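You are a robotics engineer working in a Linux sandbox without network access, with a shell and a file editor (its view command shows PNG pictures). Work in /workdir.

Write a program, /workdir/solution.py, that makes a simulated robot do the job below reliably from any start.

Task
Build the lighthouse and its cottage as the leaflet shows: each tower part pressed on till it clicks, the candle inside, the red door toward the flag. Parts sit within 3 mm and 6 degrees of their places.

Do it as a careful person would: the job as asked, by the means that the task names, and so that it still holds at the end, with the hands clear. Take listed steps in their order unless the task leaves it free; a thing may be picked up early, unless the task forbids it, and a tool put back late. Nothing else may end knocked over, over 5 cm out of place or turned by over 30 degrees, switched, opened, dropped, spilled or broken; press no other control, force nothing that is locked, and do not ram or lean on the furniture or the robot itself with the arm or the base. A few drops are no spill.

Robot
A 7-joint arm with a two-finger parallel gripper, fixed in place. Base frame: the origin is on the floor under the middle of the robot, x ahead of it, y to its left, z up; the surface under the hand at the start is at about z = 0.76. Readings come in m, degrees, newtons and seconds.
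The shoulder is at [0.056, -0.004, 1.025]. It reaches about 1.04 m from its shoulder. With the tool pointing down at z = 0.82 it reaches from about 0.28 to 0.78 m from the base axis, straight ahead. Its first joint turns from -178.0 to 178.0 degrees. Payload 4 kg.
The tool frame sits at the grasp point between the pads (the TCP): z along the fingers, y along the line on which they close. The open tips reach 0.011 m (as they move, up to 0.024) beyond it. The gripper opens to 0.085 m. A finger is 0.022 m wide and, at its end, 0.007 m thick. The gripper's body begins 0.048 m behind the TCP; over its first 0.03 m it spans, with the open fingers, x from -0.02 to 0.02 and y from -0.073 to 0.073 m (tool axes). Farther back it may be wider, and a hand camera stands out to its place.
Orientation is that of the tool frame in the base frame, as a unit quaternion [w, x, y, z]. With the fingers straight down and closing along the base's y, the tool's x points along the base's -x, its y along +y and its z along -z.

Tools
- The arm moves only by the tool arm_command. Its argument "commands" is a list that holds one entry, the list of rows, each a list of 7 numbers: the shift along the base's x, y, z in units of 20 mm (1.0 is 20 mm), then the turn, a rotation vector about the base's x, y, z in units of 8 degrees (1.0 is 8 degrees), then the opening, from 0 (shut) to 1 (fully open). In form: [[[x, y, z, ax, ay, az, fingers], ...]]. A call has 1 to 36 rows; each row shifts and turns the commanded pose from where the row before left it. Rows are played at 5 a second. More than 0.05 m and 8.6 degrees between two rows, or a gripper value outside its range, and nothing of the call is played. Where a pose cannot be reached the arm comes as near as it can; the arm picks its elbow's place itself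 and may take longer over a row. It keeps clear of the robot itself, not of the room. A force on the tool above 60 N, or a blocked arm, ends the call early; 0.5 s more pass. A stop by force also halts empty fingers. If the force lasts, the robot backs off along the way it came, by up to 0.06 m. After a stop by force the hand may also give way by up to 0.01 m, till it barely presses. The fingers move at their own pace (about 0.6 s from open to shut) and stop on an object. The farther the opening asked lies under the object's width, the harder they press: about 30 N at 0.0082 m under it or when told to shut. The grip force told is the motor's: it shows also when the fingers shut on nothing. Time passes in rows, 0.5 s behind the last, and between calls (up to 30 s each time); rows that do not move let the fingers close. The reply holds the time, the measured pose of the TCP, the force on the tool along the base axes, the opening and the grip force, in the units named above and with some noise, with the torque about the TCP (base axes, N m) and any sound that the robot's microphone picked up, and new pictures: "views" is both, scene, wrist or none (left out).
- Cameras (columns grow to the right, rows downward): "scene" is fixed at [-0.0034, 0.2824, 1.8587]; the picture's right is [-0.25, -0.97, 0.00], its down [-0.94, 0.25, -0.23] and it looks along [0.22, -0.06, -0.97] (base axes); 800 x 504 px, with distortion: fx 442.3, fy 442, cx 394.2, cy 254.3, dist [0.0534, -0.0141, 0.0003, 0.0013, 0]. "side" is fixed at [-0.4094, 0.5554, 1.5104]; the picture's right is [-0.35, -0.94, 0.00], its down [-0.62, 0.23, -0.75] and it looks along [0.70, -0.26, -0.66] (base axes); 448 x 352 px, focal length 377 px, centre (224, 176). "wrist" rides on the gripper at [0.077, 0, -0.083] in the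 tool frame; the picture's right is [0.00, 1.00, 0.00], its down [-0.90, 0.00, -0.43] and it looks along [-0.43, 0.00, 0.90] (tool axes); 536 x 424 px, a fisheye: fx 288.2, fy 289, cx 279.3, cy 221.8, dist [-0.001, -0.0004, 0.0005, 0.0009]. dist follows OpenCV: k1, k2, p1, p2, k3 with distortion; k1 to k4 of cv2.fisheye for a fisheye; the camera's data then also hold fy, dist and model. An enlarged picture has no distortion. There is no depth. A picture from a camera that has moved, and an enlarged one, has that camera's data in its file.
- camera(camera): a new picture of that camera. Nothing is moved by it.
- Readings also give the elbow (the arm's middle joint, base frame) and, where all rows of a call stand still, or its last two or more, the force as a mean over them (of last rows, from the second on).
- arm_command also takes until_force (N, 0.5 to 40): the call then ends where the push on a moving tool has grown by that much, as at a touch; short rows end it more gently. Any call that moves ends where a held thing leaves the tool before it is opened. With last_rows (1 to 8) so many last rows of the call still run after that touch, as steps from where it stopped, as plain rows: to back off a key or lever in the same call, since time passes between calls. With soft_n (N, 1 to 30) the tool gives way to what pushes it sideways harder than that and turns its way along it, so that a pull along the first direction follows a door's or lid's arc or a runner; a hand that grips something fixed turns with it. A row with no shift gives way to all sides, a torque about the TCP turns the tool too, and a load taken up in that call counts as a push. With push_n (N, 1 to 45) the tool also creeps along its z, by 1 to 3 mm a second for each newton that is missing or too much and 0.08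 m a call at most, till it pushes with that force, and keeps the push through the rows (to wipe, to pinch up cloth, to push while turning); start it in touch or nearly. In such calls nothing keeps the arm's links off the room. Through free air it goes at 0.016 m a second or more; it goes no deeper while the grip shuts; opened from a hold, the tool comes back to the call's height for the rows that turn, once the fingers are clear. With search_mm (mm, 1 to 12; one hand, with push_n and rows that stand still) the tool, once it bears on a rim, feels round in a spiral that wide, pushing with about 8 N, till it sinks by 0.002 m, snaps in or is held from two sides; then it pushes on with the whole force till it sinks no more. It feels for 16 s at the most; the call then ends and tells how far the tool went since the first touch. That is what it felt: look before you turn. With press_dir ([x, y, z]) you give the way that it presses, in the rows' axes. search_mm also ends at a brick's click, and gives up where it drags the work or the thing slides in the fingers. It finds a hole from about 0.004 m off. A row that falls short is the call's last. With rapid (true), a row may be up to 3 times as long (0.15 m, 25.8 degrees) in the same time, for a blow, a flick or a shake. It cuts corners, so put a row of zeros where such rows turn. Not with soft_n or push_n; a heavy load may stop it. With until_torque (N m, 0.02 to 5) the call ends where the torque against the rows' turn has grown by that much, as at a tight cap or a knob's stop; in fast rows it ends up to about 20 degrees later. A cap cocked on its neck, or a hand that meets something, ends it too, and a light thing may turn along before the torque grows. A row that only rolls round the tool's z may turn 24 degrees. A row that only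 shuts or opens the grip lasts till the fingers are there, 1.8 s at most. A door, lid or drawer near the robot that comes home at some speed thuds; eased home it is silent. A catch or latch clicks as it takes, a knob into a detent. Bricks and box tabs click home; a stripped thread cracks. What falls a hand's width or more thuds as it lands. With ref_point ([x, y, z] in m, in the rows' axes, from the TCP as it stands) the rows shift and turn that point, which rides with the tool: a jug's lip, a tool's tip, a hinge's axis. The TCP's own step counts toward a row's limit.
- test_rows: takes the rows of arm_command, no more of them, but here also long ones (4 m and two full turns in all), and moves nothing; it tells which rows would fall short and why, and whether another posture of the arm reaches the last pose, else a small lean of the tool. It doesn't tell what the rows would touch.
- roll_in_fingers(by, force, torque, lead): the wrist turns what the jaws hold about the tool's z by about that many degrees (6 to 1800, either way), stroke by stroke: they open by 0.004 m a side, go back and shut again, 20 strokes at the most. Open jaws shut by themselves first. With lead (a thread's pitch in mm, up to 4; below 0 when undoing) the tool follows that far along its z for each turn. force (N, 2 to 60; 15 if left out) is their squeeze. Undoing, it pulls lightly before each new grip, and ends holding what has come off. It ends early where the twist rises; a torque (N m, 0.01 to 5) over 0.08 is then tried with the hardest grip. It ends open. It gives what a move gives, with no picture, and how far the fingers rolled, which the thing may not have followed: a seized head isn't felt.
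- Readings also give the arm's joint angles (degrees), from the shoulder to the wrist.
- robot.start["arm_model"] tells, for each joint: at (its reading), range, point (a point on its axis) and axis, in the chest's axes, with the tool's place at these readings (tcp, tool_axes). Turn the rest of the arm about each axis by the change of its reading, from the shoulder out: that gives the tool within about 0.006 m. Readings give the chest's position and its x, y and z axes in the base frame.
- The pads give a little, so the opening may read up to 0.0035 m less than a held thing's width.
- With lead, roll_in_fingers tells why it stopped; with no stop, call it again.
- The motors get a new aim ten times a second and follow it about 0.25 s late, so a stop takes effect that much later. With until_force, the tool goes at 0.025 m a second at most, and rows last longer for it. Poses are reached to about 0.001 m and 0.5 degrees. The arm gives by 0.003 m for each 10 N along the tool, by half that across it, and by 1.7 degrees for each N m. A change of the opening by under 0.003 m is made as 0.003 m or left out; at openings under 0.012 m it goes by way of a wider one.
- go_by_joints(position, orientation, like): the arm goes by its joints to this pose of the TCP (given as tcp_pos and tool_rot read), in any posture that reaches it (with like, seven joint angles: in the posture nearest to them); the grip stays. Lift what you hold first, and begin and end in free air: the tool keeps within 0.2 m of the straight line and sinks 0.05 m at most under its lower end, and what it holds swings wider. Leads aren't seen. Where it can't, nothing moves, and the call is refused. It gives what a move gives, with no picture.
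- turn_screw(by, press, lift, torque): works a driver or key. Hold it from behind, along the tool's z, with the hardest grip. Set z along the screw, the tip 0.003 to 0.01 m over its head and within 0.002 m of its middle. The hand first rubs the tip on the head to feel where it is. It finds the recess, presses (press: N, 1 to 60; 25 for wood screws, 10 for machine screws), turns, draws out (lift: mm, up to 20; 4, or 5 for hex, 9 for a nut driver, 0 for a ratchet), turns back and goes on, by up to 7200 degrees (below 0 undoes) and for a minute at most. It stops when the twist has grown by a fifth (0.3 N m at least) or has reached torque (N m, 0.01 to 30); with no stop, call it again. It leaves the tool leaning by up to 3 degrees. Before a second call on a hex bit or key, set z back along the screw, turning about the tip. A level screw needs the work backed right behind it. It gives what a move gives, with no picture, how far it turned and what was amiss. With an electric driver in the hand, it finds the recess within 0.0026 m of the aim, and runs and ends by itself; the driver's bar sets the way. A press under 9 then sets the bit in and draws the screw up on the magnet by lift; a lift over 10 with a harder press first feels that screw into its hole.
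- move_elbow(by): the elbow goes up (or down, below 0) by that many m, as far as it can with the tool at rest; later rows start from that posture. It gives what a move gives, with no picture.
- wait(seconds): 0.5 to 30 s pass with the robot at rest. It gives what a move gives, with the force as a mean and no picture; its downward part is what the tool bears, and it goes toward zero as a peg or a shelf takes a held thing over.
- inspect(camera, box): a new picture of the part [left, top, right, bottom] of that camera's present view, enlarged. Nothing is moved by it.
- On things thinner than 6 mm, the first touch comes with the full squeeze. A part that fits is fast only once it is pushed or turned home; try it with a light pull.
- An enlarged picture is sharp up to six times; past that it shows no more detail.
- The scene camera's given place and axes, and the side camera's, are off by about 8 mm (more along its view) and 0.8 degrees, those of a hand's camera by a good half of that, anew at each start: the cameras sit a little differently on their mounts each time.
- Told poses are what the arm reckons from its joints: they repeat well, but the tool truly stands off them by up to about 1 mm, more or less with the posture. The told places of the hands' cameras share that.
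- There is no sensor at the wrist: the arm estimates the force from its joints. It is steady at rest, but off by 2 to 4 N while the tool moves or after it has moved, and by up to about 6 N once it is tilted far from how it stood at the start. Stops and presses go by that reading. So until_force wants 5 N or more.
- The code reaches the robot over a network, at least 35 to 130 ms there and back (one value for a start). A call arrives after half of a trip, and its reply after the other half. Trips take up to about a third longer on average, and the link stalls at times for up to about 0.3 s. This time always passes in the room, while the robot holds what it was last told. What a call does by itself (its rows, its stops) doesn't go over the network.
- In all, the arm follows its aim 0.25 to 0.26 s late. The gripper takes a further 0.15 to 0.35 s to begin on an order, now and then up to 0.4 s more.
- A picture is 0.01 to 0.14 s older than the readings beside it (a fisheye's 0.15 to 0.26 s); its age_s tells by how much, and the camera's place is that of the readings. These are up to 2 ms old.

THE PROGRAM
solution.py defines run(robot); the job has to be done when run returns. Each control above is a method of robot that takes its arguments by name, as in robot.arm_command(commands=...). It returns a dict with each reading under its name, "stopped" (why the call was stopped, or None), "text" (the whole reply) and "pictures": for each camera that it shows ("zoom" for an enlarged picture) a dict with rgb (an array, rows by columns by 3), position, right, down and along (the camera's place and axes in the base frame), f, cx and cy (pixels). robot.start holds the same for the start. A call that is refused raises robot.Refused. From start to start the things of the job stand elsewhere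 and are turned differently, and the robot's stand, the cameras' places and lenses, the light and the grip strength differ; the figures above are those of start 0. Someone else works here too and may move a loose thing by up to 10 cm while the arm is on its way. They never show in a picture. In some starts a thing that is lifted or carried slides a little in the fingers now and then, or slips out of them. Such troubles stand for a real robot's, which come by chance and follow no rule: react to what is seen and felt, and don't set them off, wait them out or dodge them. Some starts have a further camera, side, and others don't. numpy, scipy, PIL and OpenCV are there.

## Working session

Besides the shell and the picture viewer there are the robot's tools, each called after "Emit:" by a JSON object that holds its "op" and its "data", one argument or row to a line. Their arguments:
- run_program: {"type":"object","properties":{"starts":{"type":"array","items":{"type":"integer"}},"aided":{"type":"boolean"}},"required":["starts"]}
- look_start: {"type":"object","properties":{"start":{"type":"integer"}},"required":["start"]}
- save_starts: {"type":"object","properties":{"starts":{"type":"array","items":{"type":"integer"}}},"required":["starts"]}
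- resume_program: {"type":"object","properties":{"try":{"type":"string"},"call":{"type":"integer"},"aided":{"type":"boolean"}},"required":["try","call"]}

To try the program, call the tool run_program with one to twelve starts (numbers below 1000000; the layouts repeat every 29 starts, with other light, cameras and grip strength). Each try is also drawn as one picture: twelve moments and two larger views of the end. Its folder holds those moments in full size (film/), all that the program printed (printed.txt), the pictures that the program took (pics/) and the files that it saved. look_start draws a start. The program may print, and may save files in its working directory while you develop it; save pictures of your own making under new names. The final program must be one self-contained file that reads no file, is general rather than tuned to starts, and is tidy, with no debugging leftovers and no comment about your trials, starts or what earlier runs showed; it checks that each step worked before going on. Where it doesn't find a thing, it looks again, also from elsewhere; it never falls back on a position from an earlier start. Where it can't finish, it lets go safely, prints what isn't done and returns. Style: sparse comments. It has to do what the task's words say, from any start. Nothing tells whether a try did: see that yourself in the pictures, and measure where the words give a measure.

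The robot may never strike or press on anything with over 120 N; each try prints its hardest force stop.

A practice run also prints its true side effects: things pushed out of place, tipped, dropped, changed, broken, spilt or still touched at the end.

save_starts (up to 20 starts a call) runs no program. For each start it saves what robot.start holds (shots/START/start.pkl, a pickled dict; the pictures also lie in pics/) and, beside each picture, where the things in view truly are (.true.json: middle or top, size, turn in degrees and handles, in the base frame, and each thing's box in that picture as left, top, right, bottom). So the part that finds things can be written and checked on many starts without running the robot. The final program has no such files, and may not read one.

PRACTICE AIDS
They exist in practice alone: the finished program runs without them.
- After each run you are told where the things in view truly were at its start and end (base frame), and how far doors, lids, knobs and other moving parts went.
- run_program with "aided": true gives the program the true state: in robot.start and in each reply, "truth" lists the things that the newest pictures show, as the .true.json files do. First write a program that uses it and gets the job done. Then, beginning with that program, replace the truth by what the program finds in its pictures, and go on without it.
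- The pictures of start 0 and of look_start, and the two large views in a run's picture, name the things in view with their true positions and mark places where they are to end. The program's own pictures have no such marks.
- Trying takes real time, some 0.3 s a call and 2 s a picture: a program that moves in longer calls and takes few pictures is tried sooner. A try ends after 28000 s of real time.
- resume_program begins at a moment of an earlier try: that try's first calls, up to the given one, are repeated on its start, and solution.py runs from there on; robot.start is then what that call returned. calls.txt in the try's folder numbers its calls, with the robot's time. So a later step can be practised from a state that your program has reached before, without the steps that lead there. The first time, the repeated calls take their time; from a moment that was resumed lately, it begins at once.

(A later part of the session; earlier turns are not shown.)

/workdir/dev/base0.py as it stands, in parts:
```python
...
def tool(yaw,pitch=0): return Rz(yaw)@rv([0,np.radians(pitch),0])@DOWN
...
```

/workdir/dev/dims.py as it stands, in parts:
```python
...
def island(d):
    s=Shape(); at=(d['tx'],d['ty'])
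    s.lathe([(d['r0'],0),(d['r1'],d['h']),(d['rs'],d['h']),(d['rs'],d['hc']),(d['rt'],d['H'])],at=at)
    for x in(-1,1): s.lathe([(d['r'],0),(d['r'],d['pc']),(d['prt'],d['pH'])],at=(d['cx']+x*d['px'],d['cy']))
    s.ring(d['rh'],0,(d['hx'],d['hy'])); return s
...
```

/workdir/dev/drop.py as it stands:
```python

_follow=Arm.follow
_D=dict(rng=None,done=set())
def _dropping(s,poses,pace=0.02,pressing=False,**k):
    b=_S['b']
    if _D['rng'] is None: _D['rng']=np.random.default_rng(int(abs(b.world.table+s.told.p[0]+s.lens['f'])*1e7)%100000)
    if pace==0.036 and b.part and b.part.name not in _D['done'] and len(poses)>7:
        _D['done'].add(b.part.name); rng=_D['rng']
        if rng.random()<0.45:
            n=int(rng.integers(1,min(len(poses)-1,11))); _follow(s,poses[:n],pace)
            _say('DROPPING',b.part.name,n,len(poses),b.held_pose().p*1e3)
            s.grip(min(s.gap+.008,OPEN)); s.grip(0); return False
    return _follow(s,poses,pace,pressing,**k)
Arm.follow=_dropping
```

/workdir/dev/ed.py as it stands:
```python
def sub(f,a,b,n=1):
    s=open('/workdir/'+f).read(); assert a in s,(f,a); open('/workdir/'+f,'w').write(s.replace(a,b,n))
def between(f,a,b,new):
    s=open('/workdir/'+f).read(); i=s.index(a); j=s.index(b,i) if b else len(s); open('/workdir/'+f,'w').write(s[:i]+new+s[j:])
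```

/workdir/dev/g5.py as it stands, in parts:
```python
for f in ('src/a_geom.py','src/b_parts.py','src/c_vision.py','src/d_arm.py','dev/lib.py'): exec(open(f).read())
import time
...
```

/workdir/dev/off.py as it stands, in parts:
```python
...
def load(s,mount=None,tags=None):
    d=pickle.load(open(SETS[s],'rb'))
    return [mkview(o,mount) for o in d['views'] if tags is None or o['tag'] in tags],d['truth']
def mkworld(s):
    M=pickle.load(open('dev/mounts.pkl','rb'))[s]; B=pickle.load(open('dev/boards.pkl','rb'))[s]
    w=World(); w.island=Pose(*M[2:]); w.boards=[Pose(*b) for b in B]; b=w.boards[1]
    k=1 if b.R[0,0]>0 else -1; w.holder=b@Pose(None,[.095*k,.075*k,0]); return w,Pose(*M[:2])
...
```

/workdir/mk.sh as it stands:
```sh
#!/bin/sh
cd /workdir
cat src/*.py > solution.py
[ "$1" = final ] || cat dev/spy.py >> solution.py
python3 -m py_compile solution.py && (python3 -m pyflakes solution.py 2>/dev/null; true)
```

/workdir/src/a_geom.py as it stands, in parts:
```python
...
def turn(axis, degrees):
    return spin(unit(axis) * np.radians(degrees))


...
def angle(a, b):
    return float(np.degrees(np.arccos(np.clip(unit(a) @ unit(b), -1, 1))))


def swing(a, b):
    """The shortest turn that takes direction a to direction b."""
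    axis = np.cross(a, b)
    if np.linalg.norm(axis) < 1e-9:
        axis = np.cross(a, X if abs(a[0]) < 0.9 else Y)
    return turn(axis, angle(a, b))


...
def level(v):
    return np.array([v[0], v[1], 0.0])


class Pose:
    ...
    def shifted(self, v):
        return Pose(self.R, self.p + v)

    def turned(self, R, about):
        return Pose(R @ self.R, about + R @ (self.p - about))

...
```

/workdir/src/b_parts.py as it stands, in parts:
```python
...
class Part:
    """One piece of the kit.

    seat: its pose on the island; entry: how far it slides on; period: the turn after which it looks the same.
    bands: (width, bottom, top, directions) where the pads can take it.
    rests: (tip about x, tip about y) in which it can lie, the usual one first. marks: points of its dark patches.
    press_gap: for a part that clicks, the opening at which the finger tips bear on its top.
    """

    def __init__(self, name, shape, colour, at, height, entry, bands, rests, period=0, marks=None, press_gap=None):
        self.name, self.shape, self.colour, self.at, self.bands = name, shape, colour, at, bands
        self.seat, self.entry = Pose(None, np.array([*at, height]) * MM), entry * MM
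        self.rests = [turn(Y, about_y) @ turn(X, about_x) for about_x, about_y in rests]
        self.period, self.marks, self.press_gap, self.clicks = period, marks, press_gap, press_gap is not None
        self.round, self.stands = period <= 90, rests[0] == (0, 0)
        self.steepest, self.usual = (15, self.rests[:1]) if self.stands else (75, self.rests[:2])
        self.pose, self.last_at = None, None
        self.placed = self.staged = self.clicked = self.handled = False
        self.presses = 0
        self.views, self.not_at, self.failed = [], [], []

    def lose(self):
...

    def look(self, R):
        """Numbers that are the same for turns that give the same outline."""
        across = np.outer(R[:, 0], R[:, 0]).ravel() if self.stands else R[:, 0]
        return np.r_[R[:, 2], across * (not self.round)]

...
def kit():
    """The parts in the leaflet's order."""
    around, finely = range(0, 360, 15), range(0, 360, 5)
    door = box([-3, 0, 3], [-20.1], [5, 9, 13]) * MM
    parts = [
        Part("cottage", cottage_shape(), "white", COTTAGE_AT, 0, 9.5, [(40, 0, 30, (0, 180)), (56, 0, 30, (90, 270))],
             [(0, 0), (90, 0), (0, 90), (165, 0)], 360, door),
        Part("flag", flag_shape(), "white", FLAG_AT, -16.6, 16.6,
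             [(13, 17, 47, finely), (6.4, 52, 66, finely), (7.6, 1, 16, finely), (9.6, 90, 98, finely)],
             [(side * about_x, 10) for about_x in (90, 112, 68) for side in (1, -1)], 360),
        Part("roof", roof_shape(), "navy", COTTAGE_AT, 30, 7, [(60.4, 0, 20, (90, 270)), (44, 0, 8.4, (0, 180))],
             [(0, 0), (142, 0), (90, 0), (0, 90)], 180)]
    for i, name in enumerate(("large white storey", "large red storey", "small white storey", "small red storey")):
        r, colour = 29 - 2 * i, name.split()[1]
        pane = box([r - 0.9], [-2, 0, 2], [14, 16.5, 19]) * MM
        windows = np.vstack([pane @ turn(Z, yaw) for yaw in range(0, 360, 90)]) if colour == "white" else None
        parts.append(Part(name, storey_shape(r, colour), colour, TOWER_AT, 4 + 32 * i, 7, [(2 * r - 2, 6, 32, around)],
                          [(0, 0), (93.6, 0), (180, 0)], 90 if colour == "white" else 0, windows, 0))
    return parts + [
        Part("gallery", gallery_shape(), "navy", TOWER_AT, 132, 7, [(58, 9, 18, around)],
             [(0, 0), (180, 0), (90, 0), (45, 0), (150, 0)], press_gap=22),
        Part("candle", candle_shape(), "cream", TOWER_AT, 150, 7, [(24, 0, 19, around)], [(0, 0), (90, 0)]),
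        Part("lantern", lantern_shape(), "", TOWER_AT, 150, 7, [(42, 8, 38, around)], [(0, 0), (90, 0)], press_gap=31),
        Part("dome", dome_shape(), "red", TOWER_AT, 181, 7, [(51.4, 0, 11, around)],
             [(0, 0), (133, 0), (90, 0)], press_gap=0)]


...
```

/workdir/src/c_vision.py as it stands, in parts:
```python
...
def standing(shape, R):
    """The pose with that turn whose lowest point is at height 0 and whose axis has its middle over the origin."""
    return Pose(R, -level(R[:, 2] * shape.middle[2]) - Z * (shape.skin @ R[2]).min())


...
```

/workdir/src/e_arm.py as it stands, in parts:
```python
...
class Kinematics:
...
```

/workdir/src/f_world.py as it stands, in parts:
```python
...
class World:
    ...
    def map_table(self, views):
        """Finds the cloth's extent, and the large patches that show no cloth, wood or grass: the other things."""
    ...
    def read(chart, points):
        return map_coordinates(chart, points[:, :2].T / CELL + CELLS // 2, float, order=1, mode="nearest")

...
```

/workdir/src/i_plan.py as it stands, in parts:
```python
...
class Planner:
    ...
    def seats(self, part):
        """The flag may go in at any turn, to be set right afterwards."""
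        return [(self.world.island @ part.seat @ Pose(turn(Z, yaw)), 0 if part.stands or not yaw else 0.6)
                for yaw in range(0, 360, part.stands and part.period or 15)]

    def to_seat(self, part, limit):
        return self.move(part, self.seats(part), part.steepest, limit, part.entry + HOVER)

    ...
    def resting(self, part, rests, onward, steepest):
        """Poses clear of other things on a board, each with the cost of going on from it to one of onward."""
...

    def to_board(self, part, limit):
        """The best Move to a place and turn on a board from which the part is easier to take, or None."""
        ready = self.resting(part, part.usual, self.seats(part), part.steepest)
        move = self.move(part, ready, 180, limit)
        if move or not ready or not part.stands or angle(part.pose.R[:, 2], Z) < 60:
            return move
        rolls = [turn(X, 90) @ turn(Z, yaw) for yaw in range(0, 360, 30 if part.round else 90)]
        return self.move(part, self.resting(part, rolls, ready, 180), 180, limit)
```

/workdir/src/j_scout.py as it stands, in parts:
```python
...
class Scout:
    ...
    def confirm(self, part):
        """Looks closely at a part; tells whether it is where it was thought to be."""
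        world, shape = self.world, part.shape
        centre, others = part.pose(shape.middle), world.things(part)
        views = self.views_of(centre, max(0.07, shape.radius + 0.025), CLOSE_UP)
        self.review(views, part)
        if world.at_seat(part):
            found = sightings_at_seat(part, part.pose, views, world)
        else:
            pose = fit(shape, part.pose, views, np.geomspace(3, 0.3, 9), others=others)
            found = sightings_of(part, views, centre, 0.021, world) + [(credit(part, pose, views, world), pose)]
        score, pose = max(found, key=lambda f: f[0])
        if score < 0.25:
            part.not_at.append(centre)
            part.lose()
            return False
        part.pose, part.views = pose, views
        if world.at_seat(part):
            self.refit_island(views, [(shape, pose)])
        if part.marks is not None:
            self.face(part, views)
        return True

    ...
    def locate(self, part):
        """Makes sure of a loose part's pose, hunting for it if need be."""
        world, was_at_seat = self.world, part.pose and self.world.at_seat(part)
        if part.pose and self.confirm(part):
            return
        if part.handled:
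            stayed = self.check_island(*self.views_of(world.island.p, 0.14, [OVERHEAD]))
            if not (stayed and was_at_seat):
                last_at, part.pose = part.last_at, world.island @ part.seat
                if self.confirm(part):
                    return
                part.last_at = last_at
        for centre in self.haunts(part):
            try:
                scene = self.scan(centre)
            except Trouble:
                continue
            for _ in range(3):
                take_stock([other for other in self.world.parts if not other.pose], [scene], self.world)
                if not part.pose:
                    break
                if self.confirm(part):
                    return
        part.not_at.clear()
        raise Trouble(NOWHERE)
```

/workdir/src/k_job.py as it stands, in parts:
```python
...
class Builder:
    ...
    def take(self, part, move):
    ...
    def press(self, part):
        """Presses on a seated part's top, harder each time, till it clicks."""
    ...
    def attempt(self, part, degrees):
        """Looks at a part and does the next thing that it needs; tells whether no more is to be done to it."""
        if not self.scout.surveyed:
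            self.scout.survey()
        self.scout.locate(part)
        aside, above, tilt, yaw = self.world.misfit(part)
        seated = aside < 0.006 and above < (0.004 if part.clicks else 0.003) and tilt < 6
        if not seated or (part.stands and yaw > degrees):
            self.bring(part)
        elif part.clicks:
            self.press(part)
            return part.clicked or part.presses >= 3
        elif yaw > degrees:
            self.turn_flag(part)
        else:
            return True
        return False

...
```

View /workdir/pics/a.png

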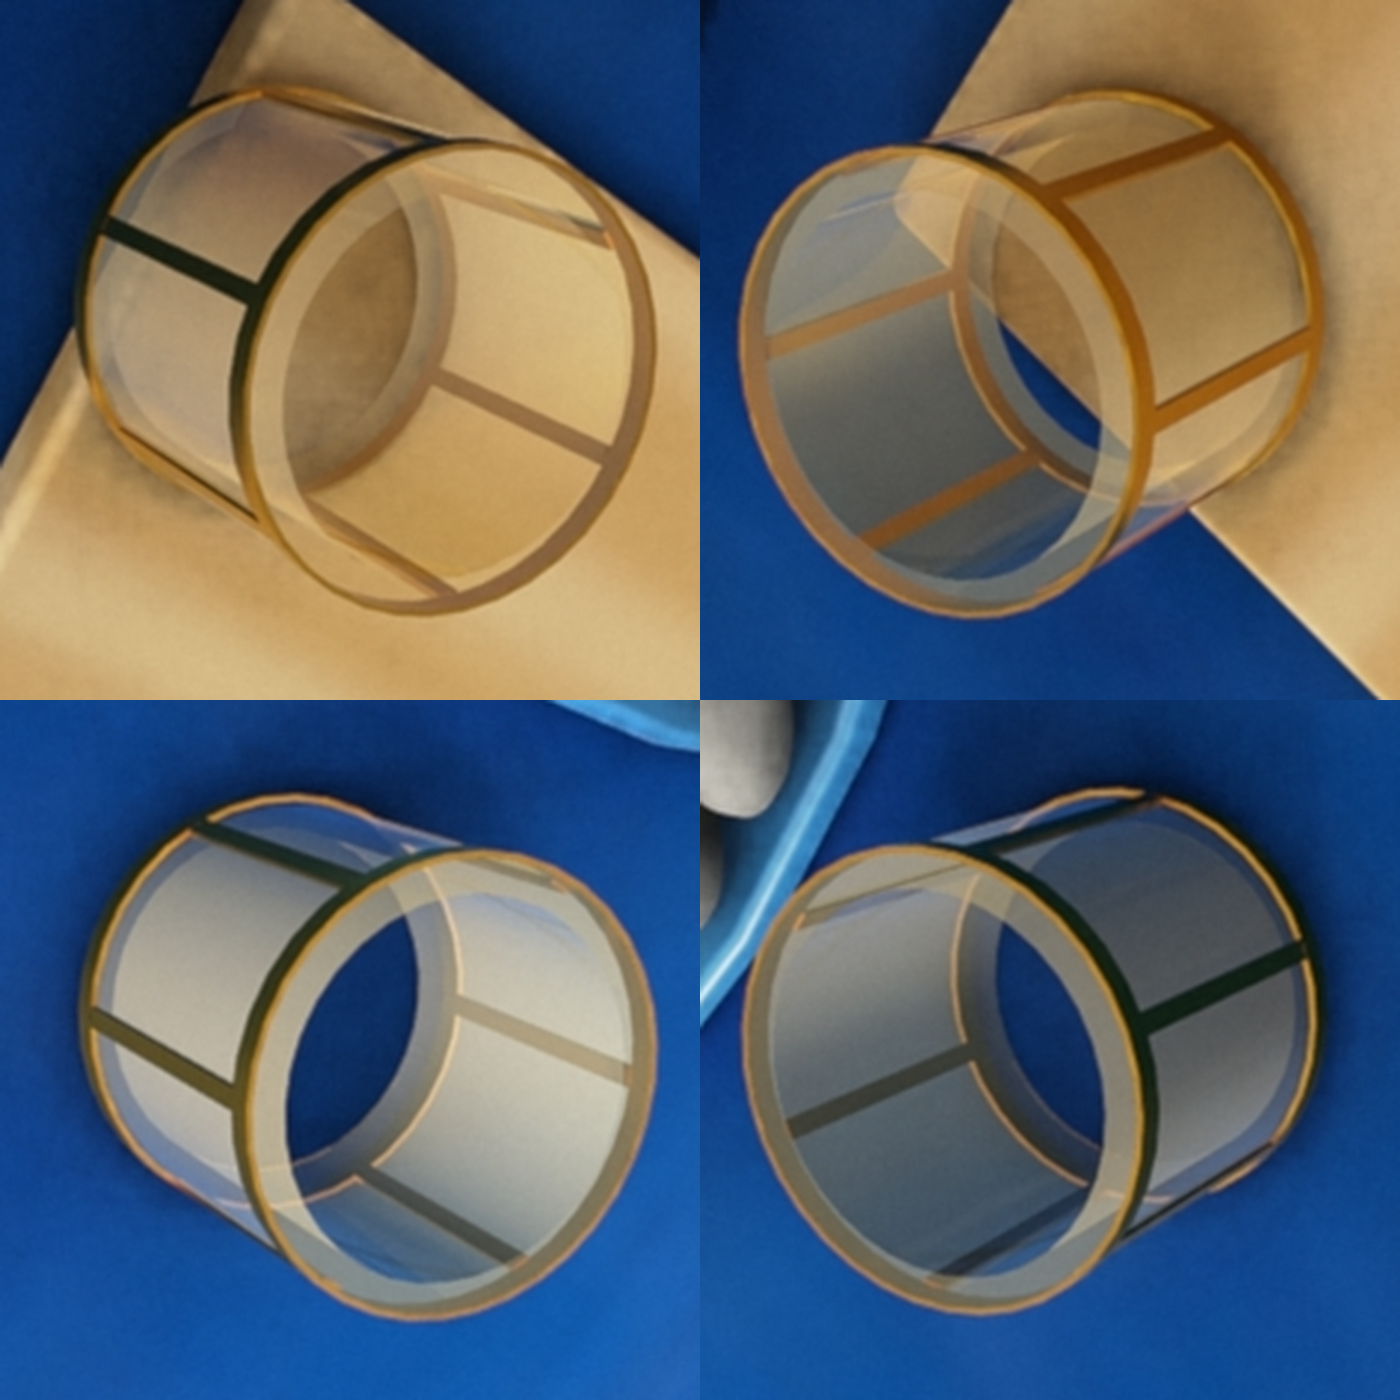

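```bash
cd /workdir; for r in runs/0[34]*; do f=$r/printed.txt; [ -f $f ] && grep -H -E "confirm lantern True.*tilt [0-9.]+/(1[0-9][0-9]|[89][0-9]) " $f | cut -c1-130 | head -3; done; cat src/h_move.py; sed -n 1,215p src/e_arm.py | sed -n '/def creep/,$p'
```

```text
runs/042_start756/printed.txt: 755 1121  confirm lantern True d[-0.6  0.8  0.4] tilt 0.4/180 yaw 0/25.0 0.59
runs/042_start756/printed.txt: 786 1171  confirm lantern True d[-0.5  1.3  0.6] tilt 0.3/180 yaw 60/84.0 0.58 seat [0.4 0.4 0.3 0.
runs/042_start756/printed.txt: 805 1201  confirm lantern True d[-0.5  1.3  0.5] tilt 0.1/180 yaw -46/84.0 0.59 seat [0.2 0.6 0.1 0
runs/042_start758/printed.txt: 812 1185  confirm lantern True d[-1.4  0.4  0.1] tilt 90.0/90 yaw 37/37.0 0.63


# ---------------------------------------------------------------- getting about

DOWN = np.diag([1.0, -1, -1])
HOVER = 0.025


def hand_turn(direction, roll, at):
    """The tool's axes for fingers along direction; at roll 0 the camera is on the side away from the robot."""
    return swing(-Z, direction) @ turn(Z, heading(at) + roll) @ DOWN


def roll_of(pose):
    return wrap(heading(swing(pose.R[:, 2], -Z) @ pose.R[:, 0]) - heading(pose.p))


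class Mover(Arm):
    """Takes the hand, and what it holds, round the known things."""

    def __init__(self, robot, world):
        super().__init__(robot)
        self.world, self.load = world, np.zeros((0, 3))

    def route(self, goal, floor, whole_turn):
        start = self.pose
        roll, rolled = roll_of(start), roll_of(goal) + whole_turn - roll_of(start)
        first, last = start.R[:, 2], goal.R[:, 2]
        n = min(int(max(start.apart(goal)[0] / 0.035, abs(rolled) / 14, angle(first, last) / 7)) + 1, 33)
        poses = []
        for share in np.linspace(0, 1, n + 1):
            p = start.p + (goal.p - start.p) * share
            p[2] = max(p[2], floor)
            poses.append(self.model.pulled_in(Pose(hand_turn(unit(first + (last - first) * share),
                                                             roll + rolled * share, p), p)))
        return poses

    def berth(self, poses):
        points = hand_cloud(round(max(self.gap, self.opening) / MM))[0]
        points = np.vstack([points[thinned(points, 0.012)], self.load])
        points = np.vstack([pose(points) for pose in poses])
        return self.world.room(points, self.world.bodies()).min()

    def untwist(self):
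        """Rises clear of everything and takes up the arm's plain posture."""
        shoulder = level(self.model.points[1])
        at = shoulder + 0.46 * unit(level(self.pose.p) - shoulder) + Z * (self.world.table + 0.4)
        self.follow([self.model.pulled_in(Pose(self.pose.R, level(self.pose.p) + Z * at[2]))], 0.03)
        if self.pose.p[2] > at[2] - 0.11:
            self.change_posture(Pose(hand_turn(-Z, 0, at), at))

    def find_way(self, goal):
        """The lowest clear way to a pose that the arm can follow, or None."""
        low = min(self.pose.p[2], goal.p[2])
        for whole_turn in (0, -360 * np.sign(roll_of(goal) - roll_of(self.pose))):
            for floor in low + np.arange(0, 0.36, 0.02):
                poses = self.route(goal, floor, whole_turn)
                if self.berth(poses) >= 0.025:
                    break
            if self.can_follow(poses + [goal]):
                return poses + [goal]
        return None

    def travel(self, goal):
        if (self.joints[1] < 0 or abs(self.joints[2]) > 45 or abs(self.joints[4]) > 115) and not len(self.load):
            self.untwist()
        poses = self.find_way(goal)
        if not poses:
            self.untwist()
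            poses = self.find_way(goal)
        if not poses:
            raise Trouble("the arm finds no way")
        if not self.follow(poses, 0.036):
            raise Trouble("the arm was stopped on its way")

    def vantage(self, point, distance, side, roll):
        """A pose from which the camera sees a point from about that side, or None."""
        for pull, farther, extra in itertools.product((0, 0.15, -0.2, 0.3, -0.4, 0.45, 0.6, 0.8), (1, 1.25),
                                                      (0, 35, -35)):
            back = unit(unit(side) - pull * unit(level(point)))
            R = hand_turn(-back, roll + extra, point) @ turn(Y, 12)
            pose = Pose(R, point + back * distance * farther - R @ CAMERA.p)
            joints = self.model.solve(pose)
            if joints is not None and strain(joints) < 0.5 and self.berth([pose]) > 0.025:
                return pose
        return None
    def creep(self, way, length):
        """Goes on in a direction till something is in the way, aiming so little ahead that the push stays light."""
        aim, start, gone = self.aim.shifted(-self.drift), self.pose.p, 0
        while True:
            before, ahead = gone, min(gone + 0.007, length)
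            self.follow([aim.shifted(way * ahead)], 0.0012, True)
            gone = (self.pose.p - start) @ way
            if ahead == length or gone < before + 0.003:
                return

    def push(self, pose, force):
        """Pushes straight down at a pose, by aiming as far off as the arm gives under that force."""
        J = self.model.forward(np.radians(self.joints))[1]
        give = -force * J @ (J[2] / JOINT_STIFFNESS)
        give[:3] -= force * 0.15 * MM * (Z + pose.R[:, 2] * pose.R[2, 2])
        self.follow([Pose(spin(give[3:] / 0.2) @ pose.R, pose.p + give[:3])] * 3, 0.004, True)

    def ease_off(self):
        self.follow([self.pose], 0.008, True)

    def bear_down(self, snaps, most):
        """Pushes harder and harder till so many joints are fast; tells whether the fingers kept their footing."""
        start, gap, aside = self.pose, self.gap, np.zeros(3)
        for force in range(20, most + 1, 5):
            self.push(Pose(start.R, level(start.p - aside) + Z * self.pose.p[2]), force)
            aside += 0.5 * (self.pose.p - start.p)
            steady = self.pose.p[2] > start.p[2] - 0.0045 and abs(self.gap - gap) < 0.004
            if self.snaps >= snaps or not steady:
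                break
        self.ease_off()
        return steady

    def feel_for_hole(self):
        """Pushes lightly and pulls to each side in turn, ever farther; tells whether the tool sank."""
        start = self.pose
        for step in range(18):
            self.push(start.shifted(turn(Z, 100 * step) @ X * 0.8 * MM * np.sqrt(step)), 8)
            if self.pose.p[2] < start.p[2] - 0.0017:
                break
        self.ease_off()
        return self.pose.p[2] < start.p[2] - 0.0017

    def grip(self, opening):
        self.opening = float(np.clip(opening, 0, OPEN))
        self.note(self.robot.arm_command(commands=[[[0] * 6 + [self.opening / OPEN]] * 3]))

    def change_posture(self, pose):
        """Goes to a pose by the joints, in the plain posture, unless the robot refuses."""
        joints = self.model.solve(pose)
        x, y, z, w = Rotation.from_matrix(pose.R).as_quat().tolist()
        with contextlib.suppress(self.robot.Refused):
            if joints is not None:
                self.note(self.robot.go_by_joints(position=pose.p.tolist(), orientation=[w, x, y, z],
                                                  like=joints.tolist()))
                self.aim = self.told

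    def picture(self, corners):
        view = View(self.robot.inspect(camera="wrist", box=[int(c) for c in corners])["pictures"]["zoom"])
        view.tool, view.gap = Pose(self.told.R, view.told.p - self.told.R @ CAMERA.p), self.gap
        view.correct(self.mount)
        self.drift = self.told.p - view.tool.p
        return view

    def look(self, point, half):
        """An enlarged picture from the hand camera that spans so far round a point."""
        v = (self.pose @ self.mount @ CAMERA).into(point)
        centre = unit(v[:2]) * np.radians(angle(v, Z)) * self.lens["f"] + [self.lens["cx"], self.lens["cy"]]
        reach = min(np.arctan(half / np.linalg.norm(v)) * self.lens["f"], 170)
        centre = np.clip(centre, 60, self.frame - 60)
        return self.picture(np.r_[np.maximum(centre - reach, 0), np.minimum(centre + reach, self.frame)])

    def look_wide(self):
        return self.picture(np.tile(self.frame, 2) * [0.04, 0, 0.96, 0.71])
```

```bash
cd /workdir; cat dev/ed.py dev/p1.py; ls dev
```

```text
def sub(f,a,b,n=1):
    s=open('/workdir/'+f).read(); assert a in s,(f,a); open('/workdir/'+f,'w').write(s.replace(a,b,n))
def between(f,a,b,new):
    s=open('/workdir/'+f).read(); i=s.index(a); j=s.index(b,i) if b else len(s); open('/workdir/'+f,'w').write(s[:i]+new+s[j:])
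exec(open('/workdir/dev/off.py').read())
def desc(m,pose):
    if not m: return 'NONE'
    f=lambda s:'tilt %.0f roll %.0f op %.0f c%.2f'%(angle(s.tool.R[:,2],-Z),roll_of(s.tool),s.opening*1e3,s.cost)
    tip=m.grasp(Z*tip_reach(m.width))
    return 'w%.0f pitch %.0f tip %s | %s | %s | %.2f'%(m.width*1e3,angle(m.grasp.R[:,2],-Z),(tip*1e3).round(),f(m.take),f(m.leave),m.cost)
for s in [int(a) for a in sys.argv[1:]]:
    w,m=mkworld(s); V,T=load(s,m); w.map_table([v for v in V if v.tag in('wide','tower board','cottage board')])
    f=f'dev/stock{s}.pkl'
    if not os.path.exists(f):
        take_stock(w.parts,[([v for v in V if v.tag==n],b.p,.23) for n,b in zip(('tower board','cottage board'),w.boards)],w)
        for p in w.parts:
            vs=[v for v in V if v.tag==tname(p)][:2]
            if vs: p.pose=sightings_of(p,vs,p.pose(p.shape.middle),.021,w)[0][1]
        print(' '.join('%s %.0f'%(p.name[:7],1e3*np.linalg.norm(p.pose(p.shape.middle)-T[tname(p)]['centre'])) for p in w.parts))
        pickle.dump([(p.pose.R,p.pose.p) for p in w.parts],open(f,'wb'))
    for p,q in zip(w.parts,pickle.load(open(f,'rb'))): p.pose=Pose(*q)
    del V
    pl=Planner(w,Kinematics(pickle.load(open(f'shots/{s}/start.pkl','rb')))); print('==',s)
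    for p in w.parts:
        for k in range(3):
            t0=time.time(); mv=pl.to_seat(p,(4 if p.stands else 5.5) if k==0 else 10); t1=time.time()
            if mv is None or mv.cost>2 or t1-t0>3 or k: print('%-13s T%.0f'%(p.name[:13],angle(p.pose.R[:,2],Z)),desc(mv,p.pose),'%.1fs'%(t1-t0),flush=True)
            if mv: break
            mv=pl.to_board(p,14); print('   stage',desc(mv,p.pose),'%.1fs'%(time.time()-t1),flush=True)
            if not mv: break
            p.pose=mv.target
        p.placed=True; p.pose=w.island@p.seat
al.py
b0.py
ba.py
ba2.py
base0.py
boards.pkl
c1.py
c2.py
c3.py
c4.py
c5.py
c6.py
c7.py
c8.py
chk.py
dims.py
drop.py
e1.py
e2.py
e3.py
e4.py
ed.py
exp.sh
fix2.pkl
g1.py
g2.py
g3.py
g4.py
g5.py
g6.py
g7.py
g8.py
g9.py
k1.py
lib.py
log.sh
ls.py
margins.py
mounts.pkl
off.py
p1.py
p2.py
p3.py
p4.py
replay.py
res.py
rv.py
rz.py
rz2.py
s1.py
seen.pkl
sheet.py
slid.py
spy.py
stock0.pkl
stock10.pkl
stock11.pkl
stock13.pkl
stock14.pkl
stock16.pkl
stock19.pkl
stock3.pkl
stock6.pkl
stock9.pkl
sum.py
t1.py
v.py
vis0.py
x1.py
x2.py
x3.py
x4.py
x5.py
x6.py
x7.py
x8.py
x9.py
```

```bash
cd /workdir; sed -n 1,215p src/e_arm.py | sed -n '/^class Arm/,/def creep/p'; cat dev/spy.py | head -120; cat dev/off.py
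```

```text
class Arm:
    """Moves the tool. Poses are those that the hand camera implies; drift is their offset from the told ones."""

    def __init__(self, robot):
        self.robot, self.model, self.lens = robot, Kinematics(robot.start), robot.start["pictures"]["wrist"]
        self.frame = np.array(self.lens["rgb"].shape[1::-1])
        self.mount, self.drift, self.snaps = Pose(), np.zeros(3), 0
        self.note(robot.start)
        self.aim, self.opening = self.told, min(self.gap, OPEN)

    def note(self, reply):
        self.told, self.gap = told_pose(reply), reply["finger_gap"]
        self.force, self.joints = np.array(reply["contact_force"]), np.array(reply["joint angles"])
        self.stopped = reply["stopped"]
        heard = str(reply.get("heard"))
        self.snaps += heard.count("snap") + heard.count("click") - heard.count("pop")

    @property
    def pose(self):
        return self.told.shifted(-self.drift)

    def rows(self, poses, pace, turn_pace):
        rows, last = [], self.aim
        for pose in poses:
            pose = pose.shifted(self.drift)
            shift, twist = pose.p - last.p, np.degrees(rotvec(pose.R @ last.R.T))
            n = int(max(np.linalg.norm(shift) / pace, np.linalg.norm(twist) / turn_pace)) + 1
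            rows += [[*map(float, shift / n / 0.02), *map(float, twist / n / 8), float(self.opening / OPEN)]] * n
            last = pose
        return rows

    def can_follow(self, poses):
        return "every row" in self.robot.test_rows(commands=[self.rows(poses, 1, 170)])["text"]

    def follow(self, poses, pace=0.02, pressing=False, **options):
        """Goes through the poses on straight lines; tells whether nothing stopped it."""
        rows = self.rows(poses, pace, 7.5)
        rows.append([0] * 6 + rows[0][6:])
        for i in range(0, len(rows), 36):
            self.note(self.robot.arm_command(commands=[rows[i:i + 36]], **options))
            if self.stopped:
                self.aim = self.told
                return False
        self.aim = poses[-1].shifted(self.drift)
        distance, degrees = self.aim.apart(self.told)
        if not pressing and (distance > 2.5 * MM or degrees > 1.2) and np.linalg.norm(self.force) < 7:
            self.aim = self.told
        return True

    def settle(self, pose, within=0.35 * MM):
        """Works off what the joints leave of a move, asking a little less each time."""
        for count in range(7):
            error, twist = pose.p - self.pose.p, rotvec(pose.R @ self.pose.R.T)
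            askew = np.linalg.norm(twist) > np.radians(0.5)
            if np.linalg.norm(error * [1, 1, 0.4]) < within + 0.05 * MM * count and not askew:
                break
            if not self.follow([Pose(spin(0.8 * askew * twist) @ self.aim.R, self.aim.p - self.drift + 0.8 * error)]):
                break

    def creep(self, way, length):


import pickle, time, traceback, sys
np.set_printoptions(precision=1, suppress=True, linewidth=200)
_NAMES={'cottage':'white cottage','flag':'yellow flag pole','roof':'blue cottage roof','gallery':'blue gallery','candle':'battery candle','lantern':'clear lantern','dome':'red dome'}
_S=dict(home=Pose(),n=0,T={},clock=0,log=[],b=None,seen=set())
def _say(*a): print('%4d %4.0f'%(_S['n'],_S['clock']),*a,flush=True)
class _Robot:
    def __init__(s,r): s.r=r
    def __getattr__(s,k):
        f=getattr(s.r,k)
        if k in('start','Refused'): return f
        def g(**kw):
            _S['n']+=1
            try: r=f(**kw)
            except s.r.Refused as e: _say('REFUSED',k,e); raise
            _S['clock']=r.get('clock',_S['clock'])
            if k=='inspect':
                _S['seen']=set()
                if r.get('heard'): _say('HEARD in inspect',r['heard'])
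                for t in r.get('truth',[]) or []: _S['T'][t['name']]=t; _S['seen'].add(t['name'])
                a=_S['b'].arm
                _S['log'].append(dict(n=_S['n'],told=(a.told.R,a.told.p),gap=a.gap,kw=kw,pic={k:v for k,v in r['pictures']['zoom'].items() if k!='rgb'},truth=r.get('truth'),who=[f.name for f in traceback.extract_stack()[-9:-1]]))
            elif k=='test_rows':
                if 'every row' not in r['text']: _say('  test_rows:',r['text'][:300].replace('\n',' '))
            elif (r.get('stopped') and 'as was asked' not in r['stopped']) or r.get('heard'):
                _say('  ','stop:',str(r.get('stopped')).replace('stopped in ','').replace('the force on the tool changed by as much as was asked','asked')[:60].split(';')[0],'heard:',r.get('heard'),'F',r['contact_force'],'gap',r['finger_gap'])
            return r
        return g
def _err(part,pose):
    t=_S['T'].get(_NAMES.get(part.name,part.name))
    if not t or not pose: return 'no truth' if pose else 'NO POSE'
    c=pose(part.shape.middle); off=_S.get('off',np.zeros(3))
    return 'd%s tilt %.1f/%s yaw %.0f/%s%s'%((c-off-t['centre'])*1e3,angle(pose.R[:,2],Z),t['tilt'],heading(pose.R[:,0]),t['yaw'],'' if t['name'] in _S['seen'] else ' (old)')
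def _wrap(cls,name,after=None,before=None):
    f=getattr(cls,name)
    def g(self,*a,**k):
        if before: before(self,*a)
        t=time.process_time()
        try: r=f(self,*a,**k)
        except Trouble as e:
            if name in('attempt','survey','travel'): _say('TROUBLE in',name,':',e)
            raise
        if after: after(self,r,time.process_time()-t,*a)
        return r
    setattr(cls,name,g)
def _desc(m):
    if not m: return 'NONE'
    f=lambda s:'tilt %.0f roll %.0f op %.0f c%.2f'%(angle(s.tool.R[:,2],-Z),roll_of(s.tool),s.opening*1e3,s.cost)
    return 'w%.0f pitch %.0f tip %s | %s | %s | %.2f'%(m.width*1e3,angle(m.grasp.R[:,2],-Z),(m.grasp(Z*tip_reach(m.width))*1e3).round(),f(m.take),f(m.leave),m.cost)
def _isl(w):
    t=_S['T'].get('rocky island')
    return t and '%s %.1f'%((w.island.p-_S.get('off',0)-[*t['centre'][:2],.79])*1e3,wrap(heading(w.island.R[:,0])-t['yaw']))
def _gauged(s,r,t,*a):
    _say('gauge',r,_isl(s.world),'mount',np.degrees(rotvec(s.arm.mount.R)),(s.arm.mount(CAMERA.p)-CAMERA.p)*1e3)
    t=_S['T'].get('rocky island'); _S['mount']=(s.arm.mount.R,s.arm.mount.p)
    if t: _S['off']=s.world.island.p-[*t['centre'][:2],.79]
_wrap(Scout,'gauge',_gauged)
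_wrap(Scout,'survey',lambda s,r,t:_say('survey %.0fs boards %d holder %s missing'%(t,len(s.world.boards),bool(s.world.holder)),[p.name for p in s.world.parts if not p.pose]))
_wrap(Scout,'confirm',lambda s,r,t,p:_say(' confirm',p.name,r,_err(p,p.pose),'%.2f'%appraise(p.shape,p.pose,p.views,s.world.things(p)) +(' seat %s'%(np.array(s.world.misfit(p))*[1e3,1e3,1,1]) if s.world.at_seat(p) else '') if r else ''))
_wrap(Scout,'refit_island',lambda s,r,t,v,o:len(v)>1 and _say('  refit',r,_isl(s.world)))
_wrap(Scout,'scan',lambda s,r,t,c:_say(' scan',c*1e3,[p.name for p in s.world.parts if not p.pose]))
_wrap(Part,'lose',lambda s,r,t:traceback.extract_stack()[-3].name=='take' or _say(' LOST',s.name))
_wrap(Scout,'check_island',lambda s,r,t,v,held=():_say(' island',r,_isl(s.world),'%.2f'%appraise(s.world.assembly(),s.world.island,[v],held,False)))
_wrap(Planner,'to_seat',lambda s,r,t,*a:_say(' to_seat',_desc(r),'%.1fs'%t))
_wrap(Planner,'to_board',lambda s,r,t,*a:_say(' to_board',_desc(r),'%.1fs'%t))
_wrap(Builder,'attempt',None,lambda s,p,d:_say('==',p.name))
_wrap(Builder,'turn_flag',lambda s,r,t,p:_say(' turned flag'))
_wrap(Builder,'set_down',None,lambda s,t,st:_S.update(home=t@s.grasp))
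_wrap(Builder,'restage',lambda s,r,t,p,m:_say(' RESTAGED',p.name))
_wrap(Mover,'travel')
_wrap(Builder,'back_off',None,lambda s,st:traceback.extract_stack()[-3].name=='reach_for' and _say('  MET at',(s.arm.pose.p-st.tool.p)*1e3,'F',s.arm.force))
_wrap(Builder,'reach_for',lambda s,r,t,p,m:_say(' reach',_err(p,p.pose),'tool err',(s.arm.pose.p-(p.pose@m.grasp).p)*1e3,'F',s.arm.force,'q',s.arm.joints.round()))
_wrap(Builder,'take',lambda s,r,t,p,m:_say(' took gap %.1f'%(s.arm.gap*1e3)))
def _cg(s,r,t,v):
    d=_S['g0'].inv()@s.grasp; s_=s.part.shape
    _say(' grasp change',(d.inv()(_S['g0'].into(s_.middle))-_S['g0'].into(s_.middle))*1e3,np.degrees(rotvec(d.R.T)),'%.2f'%appraise(s_,s.held_pose(),[v]),_err(s.part,s.held_pose()))
_wrap(Builder,'check_grasp',_cg,lambda s,v:_S.update(g0=s.grasp))
_wrap(Builder,'line_up',lambda s,r,t,seat:_say(' lined up',(s.arm.pose.p-r.p)*1e3,'%.1f'%s.arm.pose.apart(r)[1],'F',s.arm.force))
_wrap(Builder,'slide_on',lambda s,r,t,h:_say(' slid',r,(s.arm.pose.p-h.p)*1e3,'F',s.arm.force),lambda s,h:_S.update(home=h))
_wrap(Builder,'press',lambda s,r,t,p:_say(' press',p.clicked,s.arm.snaps))
_wrap(Mover,'untwist',lambda s,r,t:_say(' UNTWIST',s.joints.round()))
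_wrap(Arm,'creep',lambda s,r,t,w,l:traceback.extract_stack()[-3].name!='reach_for' and _say('   creep',(s.pose.p-_S['home'].p)*1e3,'%.1f'%s.pose.apart(_S['home'])[1],'F',s.force))
def _pr(s,r,t,p):
    if r: _S['home']=r.tool; _say(' pressing tilt %.0f roll %.0f c%.2f'%(angle(r.tool.R[:,2],-Z),roll_of(r.tool),r.cost))
_wrap(Planner,'pressing',_pr)
_wrap(Planner,'flanking',_pr,lambda s,p:_say(' MEND',p.name))
_wrap(Arm,'push',lambda s,r,t,p,f:f>10 and _say('   push',f,_S['p0'],'->',(s.pose.p-_S['home'].p)*1e3,'%.1f'%s.pose.apart(_S['home'])[1],'F',s.force,'gap %.1f'%(s.gap*1e3)),lambda s,p,f:_S.update(p0=(s.pose.p-_S['home'].p)*1e3))
_wrap(Arm,'feel_for_hole',lambda s,r,t:_say('   FEEL',r,_S['n']-_S['n0'],_S['f0'],(s.pose.p-_S['home'].p)*1e3,'F',s.force),lambda s:_S.update(n0=_S['n'],f0=(s.pose.p-_S['home'].p)*1e3))
_wrap(Arm,'ease_off',lambda s,r,t:np.linalg.norm(s.force)>4 and _say('   eased',(s.pose.p-_S['home'].p)*1e3,'F',s.force))
_sas=sightings_at_seat
def sightings_at_seat(part,guess,views,world):
    r=_sas(part,guess,views,world)
    if len(views)==1:
        sc,p=max(r,key=lambda f:f[0]); _say('   in hand %.2f guess yaw %.0f'%(sc,heading(guess.R[:,0])),_err(part,p),'rel %.0f'%wrap(heading(p.R[:,0])-heading(views[0].tool.R[:,0])),'F',_S['b'].arm.force)
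    return r
_wrap(Builder,'take',None,lambda s,p,m:p.name=='flag' and _say(' move',_desc(m)))
_init=Builder.__init__
def _binit(s,r): _S['b']=s; _init(s,r)
Builder.__init__=_binit
_run=run
def run(robot):
    for t in robot.start.get('truth',[]) or []: _S['T'][t['name']]=t
    try: _run(_Robot(robot))
    except Exception: print(traceback.format_exc())
    _say('END cpu %.0f'%time.process_time(),[p.name for p in _S['b'].world.parts if not p.placed])
    T=_S['T']; i=T.get('rocky island')
    if i:
        I=Pose(turn(Z,i['yaw']),[*i['centre'][:2],.79]); out=[]
        for p in _S['b'].world.parts:
            t=T.get(_NAMES.get(p.name,p.name)); d=(I.into(t['centre'])-p.seat(p.shape.middle))*1e3; y=wrap(t['yaw']-i['yaw'],p.period) if p.period else 0
            out.append('%s %.0f/%.0f/%d/%.0f'%(''.join(w[0] for w in p.name.split()) if ' ' in p.name else p.name[:3],np.hypot(*d[:2]),d[2],t['tilt'],y))
        _say('FINAL',' '.join(out))
    pickle.dump(dict(log=_S['log'],mount=_S.get('mount')),open('log.pkl','wb'))
    print('\n'*3000)
import glob,sys,pickle,time,json,os
os.chdir('/workdir')
for f in sorted(glob.glob('src/*.py')): exec(compile(open(f).read(),f,'exec'))
exec(open('dev/lib.py').read())
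np.set_printoptions(precision=2,suppress=True,linewidth=200)
NAMES={'cottage':'white cottage','flag':'yellow flag pole','roof':'blue cottage roof','gallery':'blue gallery','candle':'battery candle','lantern':'clear lantern','dome':'red dome'}
def tname(p): return NAMES.get(p.name,p.name)
SETS={int(p.split('start')[1].split('/')[0]):p for p in sorted(glob.glob('runs/00[89]_start*/views.pkl'))}
def mkview(o,mount=None):
    v=View(o['pic']); v.tag=o.get('tag')
    if o['kw']['camera']=='wrist':
        R=o['told'][0]; v.tool=Pose(R,v.told.p-R@CAMERA.p); v.gap=o['gap']
        if mount is not None: v.correct(mount)
    return v
def load(s,mount=None,tags=None):
    d=pickle.load(open(SETS[s],'rb'))
    return [mkview(o,mount) for o in d['views'] if tags is None or o['tag'] in tags],d['truth']
def mkworld(s):
    M=pickle.load(open('dev/mounts.pkl','rb'))[s]; B=pickle.load(open('dev/boards.pkl','rb'))[s]
    w=World(); w.island=Pose(*M[2:]); w.boards=[Pose(*b) for b in B]; b=w.boards[1]
    k=1 if b.R[0,0]>0 else -1; w.holder=b@Pose(None,[.095*k,.075*k,0]); return w,Pose(*M[:2])
def runviews(run,ns=None):
    from PIL import Image
    r=glob.glob(f'runs/{run}')[0]; d=pickle.load(open(r+'/log.pkl','rb')); m=Pose(*d['mount']) if d['mount'] else None; out={}
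    files=sorted(glob.glob(r+'/pics/*_zoom.png'),key=lambda f:int(f.split('/')[-1].split('_')[0]))
    for o,fn in zip(d['log'],files):
        if ns is None or o['n'] in ns:
            o['pic']['rgb']=np.array(Image.open(fn).convert('RGB')); v=mkview(o,m); v.T={t['name']:t for t in o['truth'] or []}; v.who=o['who']; out[o['n']]=v
    return out
```

```bash
cd /workdir; grep -h -A400 "== lantern" runs/0{35,36,38,39,41}*/printed.txt 2>/dev/null | grep " press " | awk '{print $4,$5}' | sort | uniq -c
cp -r src src_bak7
cat > /tmp/e.py <<'E'
exec(open('/workdir/dev/ed.py').read())
between('src/i_plan.py','    def to_board(',None,'''    def to_board(self, part, limit):
        """The best Move to a place and turn on a board from which the part is easier to take, or None.
        An overturned part may be left leaning, to tip on to its foot, or else on its side."""
        ready = self.resting(part, part.usual, self.seats(part), part.steepest)
        move = self.move(part, ready, 180, limit)
        for lean in (40, 90) if ready and part.stands and angle(part.pose.R[:, 2], Z) > 60 else ():
            leans = [turn(X, lean) @ turn(Z, yaw) for yaw in range(0, 360, 30 if part.round else 90)]
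            move = move or self.move(part, self.resting(part, leans, ready, 180), 180, limit)
        return move
''')
sub('src/b_parts.py','''    press_gap: for a part that clicks, the opening at which the finger tips bear on its top.
    """

    def __init__(self, name, shape, colour, at, height, entry, bands, rests, period=0, marks=None, press_gap=None):
        self.name, self.shape, self.colour, self.at, self.bands = name, shape, colour, at, bands
''','''    press_gap: for a part that clicks, the opening at which the finger tips bear on its top.
    reversible: it looks the same with either end up.
    """

    def __init__(self, name, shape, colour, at, height, entry, bands, rests, period=0, marks=None, press_gap=None,
                 reversible=False):
        self.name, self.shape, self.colour, self.at, self.bands = name, shape, colour, at, bands
''')
sub('src/b_parts.py','self.round, self.stands = period <= 90, rests[0] == (0, 0)','self.round, self.stands, self.reversible = period <= 90, rests[0] == (0, 0), reversible')
sub('src/b_parts.py','self.clicked = self.handled = False','self.clicked = self.handled = self.strayed = False')
sub('src/b_parts.py','''    def look(self, R):''','''    def upended(self, pose):
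        return pose.turned(turn(pose.R[:, 0], 180), pose(self.shape.middle))

    def look(self, R):''')
sub('src/b_parts.py','''[(42, 8, 38, around)], [(0, 0), (90, 0)], press_gap=31),''','''[(42, 8, 38, around)], [(0, 0), (90, 0)],
             press_gap=31, reversible=True),''')
sub('src/j_scout.py','''        part.pose, part.views = pose, views
''','''        if part.reversible and pose.R[:, 2] @ part.pose.R[:, 2] < 0:
            pose = part.upended(pose)
        part.pose, part.views = pose, views
''')
sub('src/j_scout.py','''        if part.handled:
            stayed =''','''        if part.handled:
            part.strayed = True
            stayed =''')
sub('src/k_job.py','''            self.press(part)
            return part.clicked''','''            self.press(part)
            if part.reversible and part.strayed and not part.clicked:
                # it may have landed on its top, and only its foot clicks
                part.pose = part.upended(part.pose)
            return part.clicked''')
E
python3 /tmp/e.py
cat > dev/p5.py <<'E'
exec(open('/workdir/dev/p1.py').read().split('for s in [')[0])
s=int(sys.argv[1])
w,m=mkworld(s); V,T=load(s,m); w.map_table([v for v in V if v.tag in('wide','tower board','cottage board')]); del V
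for p,q in zip(w.parts,pickle.load(open(f'dev/stock{s}.pkl','rb'))): p.pose=Pose(*q)
pl=Planner(w,Kinematics(pickle.load(open(f'shots/{s}/start.pkl','rb')))); rng=np.random.default_rng(s)
for p in w.parts:
    home=p.pose
    todo=[(R,None) for R in p.rests[1:]]*2 if p.stands else []
    if p.reversible: todo.append((None,p.upended(w.island@p.seat)))
    for R,pose in todo:
        p.pose=pose or standing(p.shape,turn(Z,rng.uniform(0,360))@R).shifted(level(home.p)+Z*.769); out=[]; t0=time.time()
        for k in range(4):
            a=angle(p.pose.R[:,2],Z); out.append('%.0f'%a)
            if 30<a<42 : p.pose=standing(p.shape,swing(p.pose.R[:,2],Z)@p.pose.R).shifted(level(p.pose(p.shape.middle))+Z*.769)
            if mv:=pl.to_seat(p,4 if not k else 10): out.append('SEAT'); break
            if not (mv:=pl.to_board(p,14) or pl.to_board(p,24)): out.append('STUCK'); break
            out.append('(%.0f,%.0f c%.1f)'%(angle(mv.take.tool.R[:,2],-Z),angle(mv.leave.tool.R[:,2],-Z),mv.cost)); p.pose=mv.target
        print(s,p.name[:13],*out,'%.0fs'%(time.time()-t0),flush=True)
    p.placed=True; p.pose=w.island@p.seat
E
nproc; (for s in 0 10; do timeout 560 python3 dev/p5.py $s > /tmp/p5_$s.txt 2>&1 & done; wait); cat /tmp/p5_0.txt /tmp/p5_10.txt
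```

```text
      2 False 6
     34 True 6
     34 True 7
2
0 cottage 90 (45,45 c3.4) 0 SEAT 0s
0 cottage 90 (30,60 c3.6) 0 SEAT 0s
0 cottage 165 (30,45 c3.8) 90 (45,45 c3.5) 0 SEAT 1s
0 cottage 90 (30,60 c4.6) 0 SEAT 0s
0 cottage 90 (15,35 c2.5) 40 SEAT 0s
0 cottage 165 (47,45 c3.7) 90 (45,45 c3.1) 0 SEAT 0s
0 roof 142 (52,50 c4.8) 40 SEAT 0s
0 roof 90 (45,45 c3.7) 0 SEAT 0s
0 roof 90 (45,45 c5.3) 0 SEAT 0s
0 roof 142 (52,50 c4.2) 40 SEAT 0s
0 roof 90 (45,45 c3.7) 0 SEAT 0s
0 roof 90 (15,35 c4.0) 40 SEAT 0s
0 large white s 94 (49,45 c3.3) 0 SEAT 0s
0 large white s 180 (45,45 c3.2) 90 (30,60 c3.4) 0 SEAT 1s
0 large white s 94 (49,45 c3.4) 0 SEAT 0s
0 large white s 180 (45,45 c3.1) 90 (30,60 c3.4) 0 SEAT 1s
0 large red sto 94 (49,45 c3.5) 0 SEAT 0s
0 large red sto 180 (45,45 c3.1) 90 (30,60 c3.4) 0 SEAT 1s
0 large red sto 94 (49,45 c3.4) 0 SEAT 0s
0 large red sto 180 (45,45 c3.2) 90 (30,60 c3.4) 0 SEAT 1s
0 small white s 94 (49,45 c3.3) 0 SEAT 0s
0 small white s 180 (45,45 c3.2) 90 (30,60 c3.4) 0 SEAT 1s
0 small white s 94 (44,60 c5.9) 0 SEAT 0s
0 small white s 180 (45,45 c3.2) 90 (30,60 c3.4) 0 SEAT 1s
0 small red sto 94 (49,45 c3.4) 0 SEAT 0s
0 small red sto 180 (45,45 c3.3) 90 (30,60 c3.3) 0 SEAT 1s
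0 small red sto 94 (37,60 c6.5) 0 SEAT 1s
0 small red sto 180 (45,45 c3.3) 90 (30,60 c3.3) 0 SEAT 1s
0 gallery 180 (45,45 c3.9) 90 (45,45 c3.5) 0 SEAT 1s
0 gallery 90 (45,45 c3.6) 0 SEAT 0s
0 gallery 45 SEAT 0s
0 gallery 150 (15,45 c2.8) 90 (45,45 c3.5) 0 SEAT 1s
0 gallery 180 (45,45 c3.9) 90 (45,45 c3.5) 0 SEAT 1s
0 gallery 90 (45,45 c3.5) 0 SEAT 0s
0 gallery 45 (15,30 c2.2) 0 SEAT 0s
0 gallery 150 (46,66 c5.2) 40 SEAT 0s
0 candle 90 (33,60 c5.5) 0 SEAT 1s
0 candle 90 (45,45 c4.1) 0 SEAT 0s
0 lantern 90 (45,45 c3.3) 0 SEAT 0s
0 lantern 90 (33,60 c4.2) 0 SEAT 0s
0 lantern 180 (45,45 c3.7) 90 (47,45 c3.9) 0 SEAT 2s
0 dome 133 (43,50 c4.0) 40 SEAT 0s
0 dome 90 (30,60 c4.7) 0 SEAT 0s
0 dome 133 (43,50 c4.0) 40 SEAT 0s
0 dome 90 (30,60 c4.7) 0 SEAT 0s
10 cottage 90 (60,30 c3.6) 0 SEAT 0s
10 cottage 90 (15,65 c5.8) 40 SEAT 0s
10 cottage 165 (45,30 c3.6) 90 (45,45 c3.8) 0 SEAT 1s
10 cottage 90 (30,30 c3.2) 90 (30,60 c3.7) 0 SEAT 0s
10 cottage 90 (45,45 c3.5) 0 SEAT 0s
10 cottage 165 (47,45 c3.9) 90 (45,45 c3.5) 0 SEAT 1s
10 roof 142 (37,65 c7.3) 40 SEAT 1s
10 roof 90 (45,45 c3.7) 0 SEAT 0s
10 roof 90 (45,45 c5.5) 0 SEAT 0s
10 roof 142 (52,50 c5.6) 40 SEAT 0s
10 roof 90 (45,45 c4.5) 0 SEAT 0s
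10 roof 90 (45,45 c5.6) 0 SEAT 0s
10 large white s 94 (24,37 c4.2) 40 SEAT 1s
10 large white s 180 (45,47 c4.7) 90 (47,45 c3.9) 0 SEAT 3s
10 large white s 94 (49,45 c4.7) 0 SEAT 1s
10 large white s 180 (45,45 c4.7) 90 (33,60 c4.0) 0 SEAT 2s
10 large red sto 94 (34,60 c3.5) 0 SEAT 1s
10 large red sto 180 (45,47 c4.4) 90 (33,60 c3.7) 0 SEAT 1s
10 large red sto 94 (34,60 c3.5) 0 SEAT 1s
10 large red sto 180 (45,47 c4.4) 90 (33,60 c3.7) 0 SEAT 1s
10 small white s 94 (44,60 c6.0) 0 SEAT 0s
10 small white s 180 (60,33 c3.9) 90 (47,45 c3.6) 0 SEAT 1s
10 small white s 94 (30,50 c5.3) 40 SEAT 1s
10 small white s 180 (60,33 c3.9) 90 (47,45 c3.6) 0 SEAT 1s
10 small red sto 94 (4,50 c2.9) 40 SEAT 0s
10 small red sto 180 (60,30 c3.3) 90 (30,60 c3.3) 0 SEAT 1s
10 small red sto 94 (37,60 c3.8) 0 SEAT 0s
10 small red sto 180 (60,30 c3.4) 90 (30,60 c3.3) 0 SEAT 1s
10 gallery 180 (60,30 c3.9) 90 (45,45 c3.7) 0 SEAT 1s
10 gallery 90 (30,60 c3.7) 0 SEAT 0s
10 gallery 45 SEAT 0s
10 gallery 150 (61,52 c5.2) 40 SEAT 0s
10 gallery 180 (45,45 c3.8) 90 (30,60 c3.6) 0 SEAT 1s
10 gallery 90 (41,60 c5.5) 0 SEAT 0s
10 gallery 45 SEAT 0s
10 gallery 150 (61,52 c4.9) 40 SEAT 0s
10 candle 90 (21,37 c3.3) 40 SEAT 1s
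10 candle 90 (15,52 c3.7) 40 SEAT 1s
10 lantern 90 (0,50 c2.9) 40 SEAT 1s
10 lantern 90 (30,60 c4.1) 0 SEAT 1s
10 lantern 180 (45,45 c3.5) 90 (33,60 c3.8) 0 SEAT 2s
10 dome 133 (58,35 c3.9) 40 SEAT 2s
10 dome 90 (45,45 c4.4) 0 SEAT 1s
10 dome 133 (31,66 c4.9) 40 SEAT 1s
10 dome 90 (30,60 c4.7) 0 SEAT 1s
```

```bash
cd /workdir; sed "s/if rng.random()<0.45:/if b.part.name in ('roof','lantern','dome'):/" dev/drop.py > dev/drop2.py; ./mk.sh; cat dev/drop2.py >> solution.py
```

```text
(no output)
```

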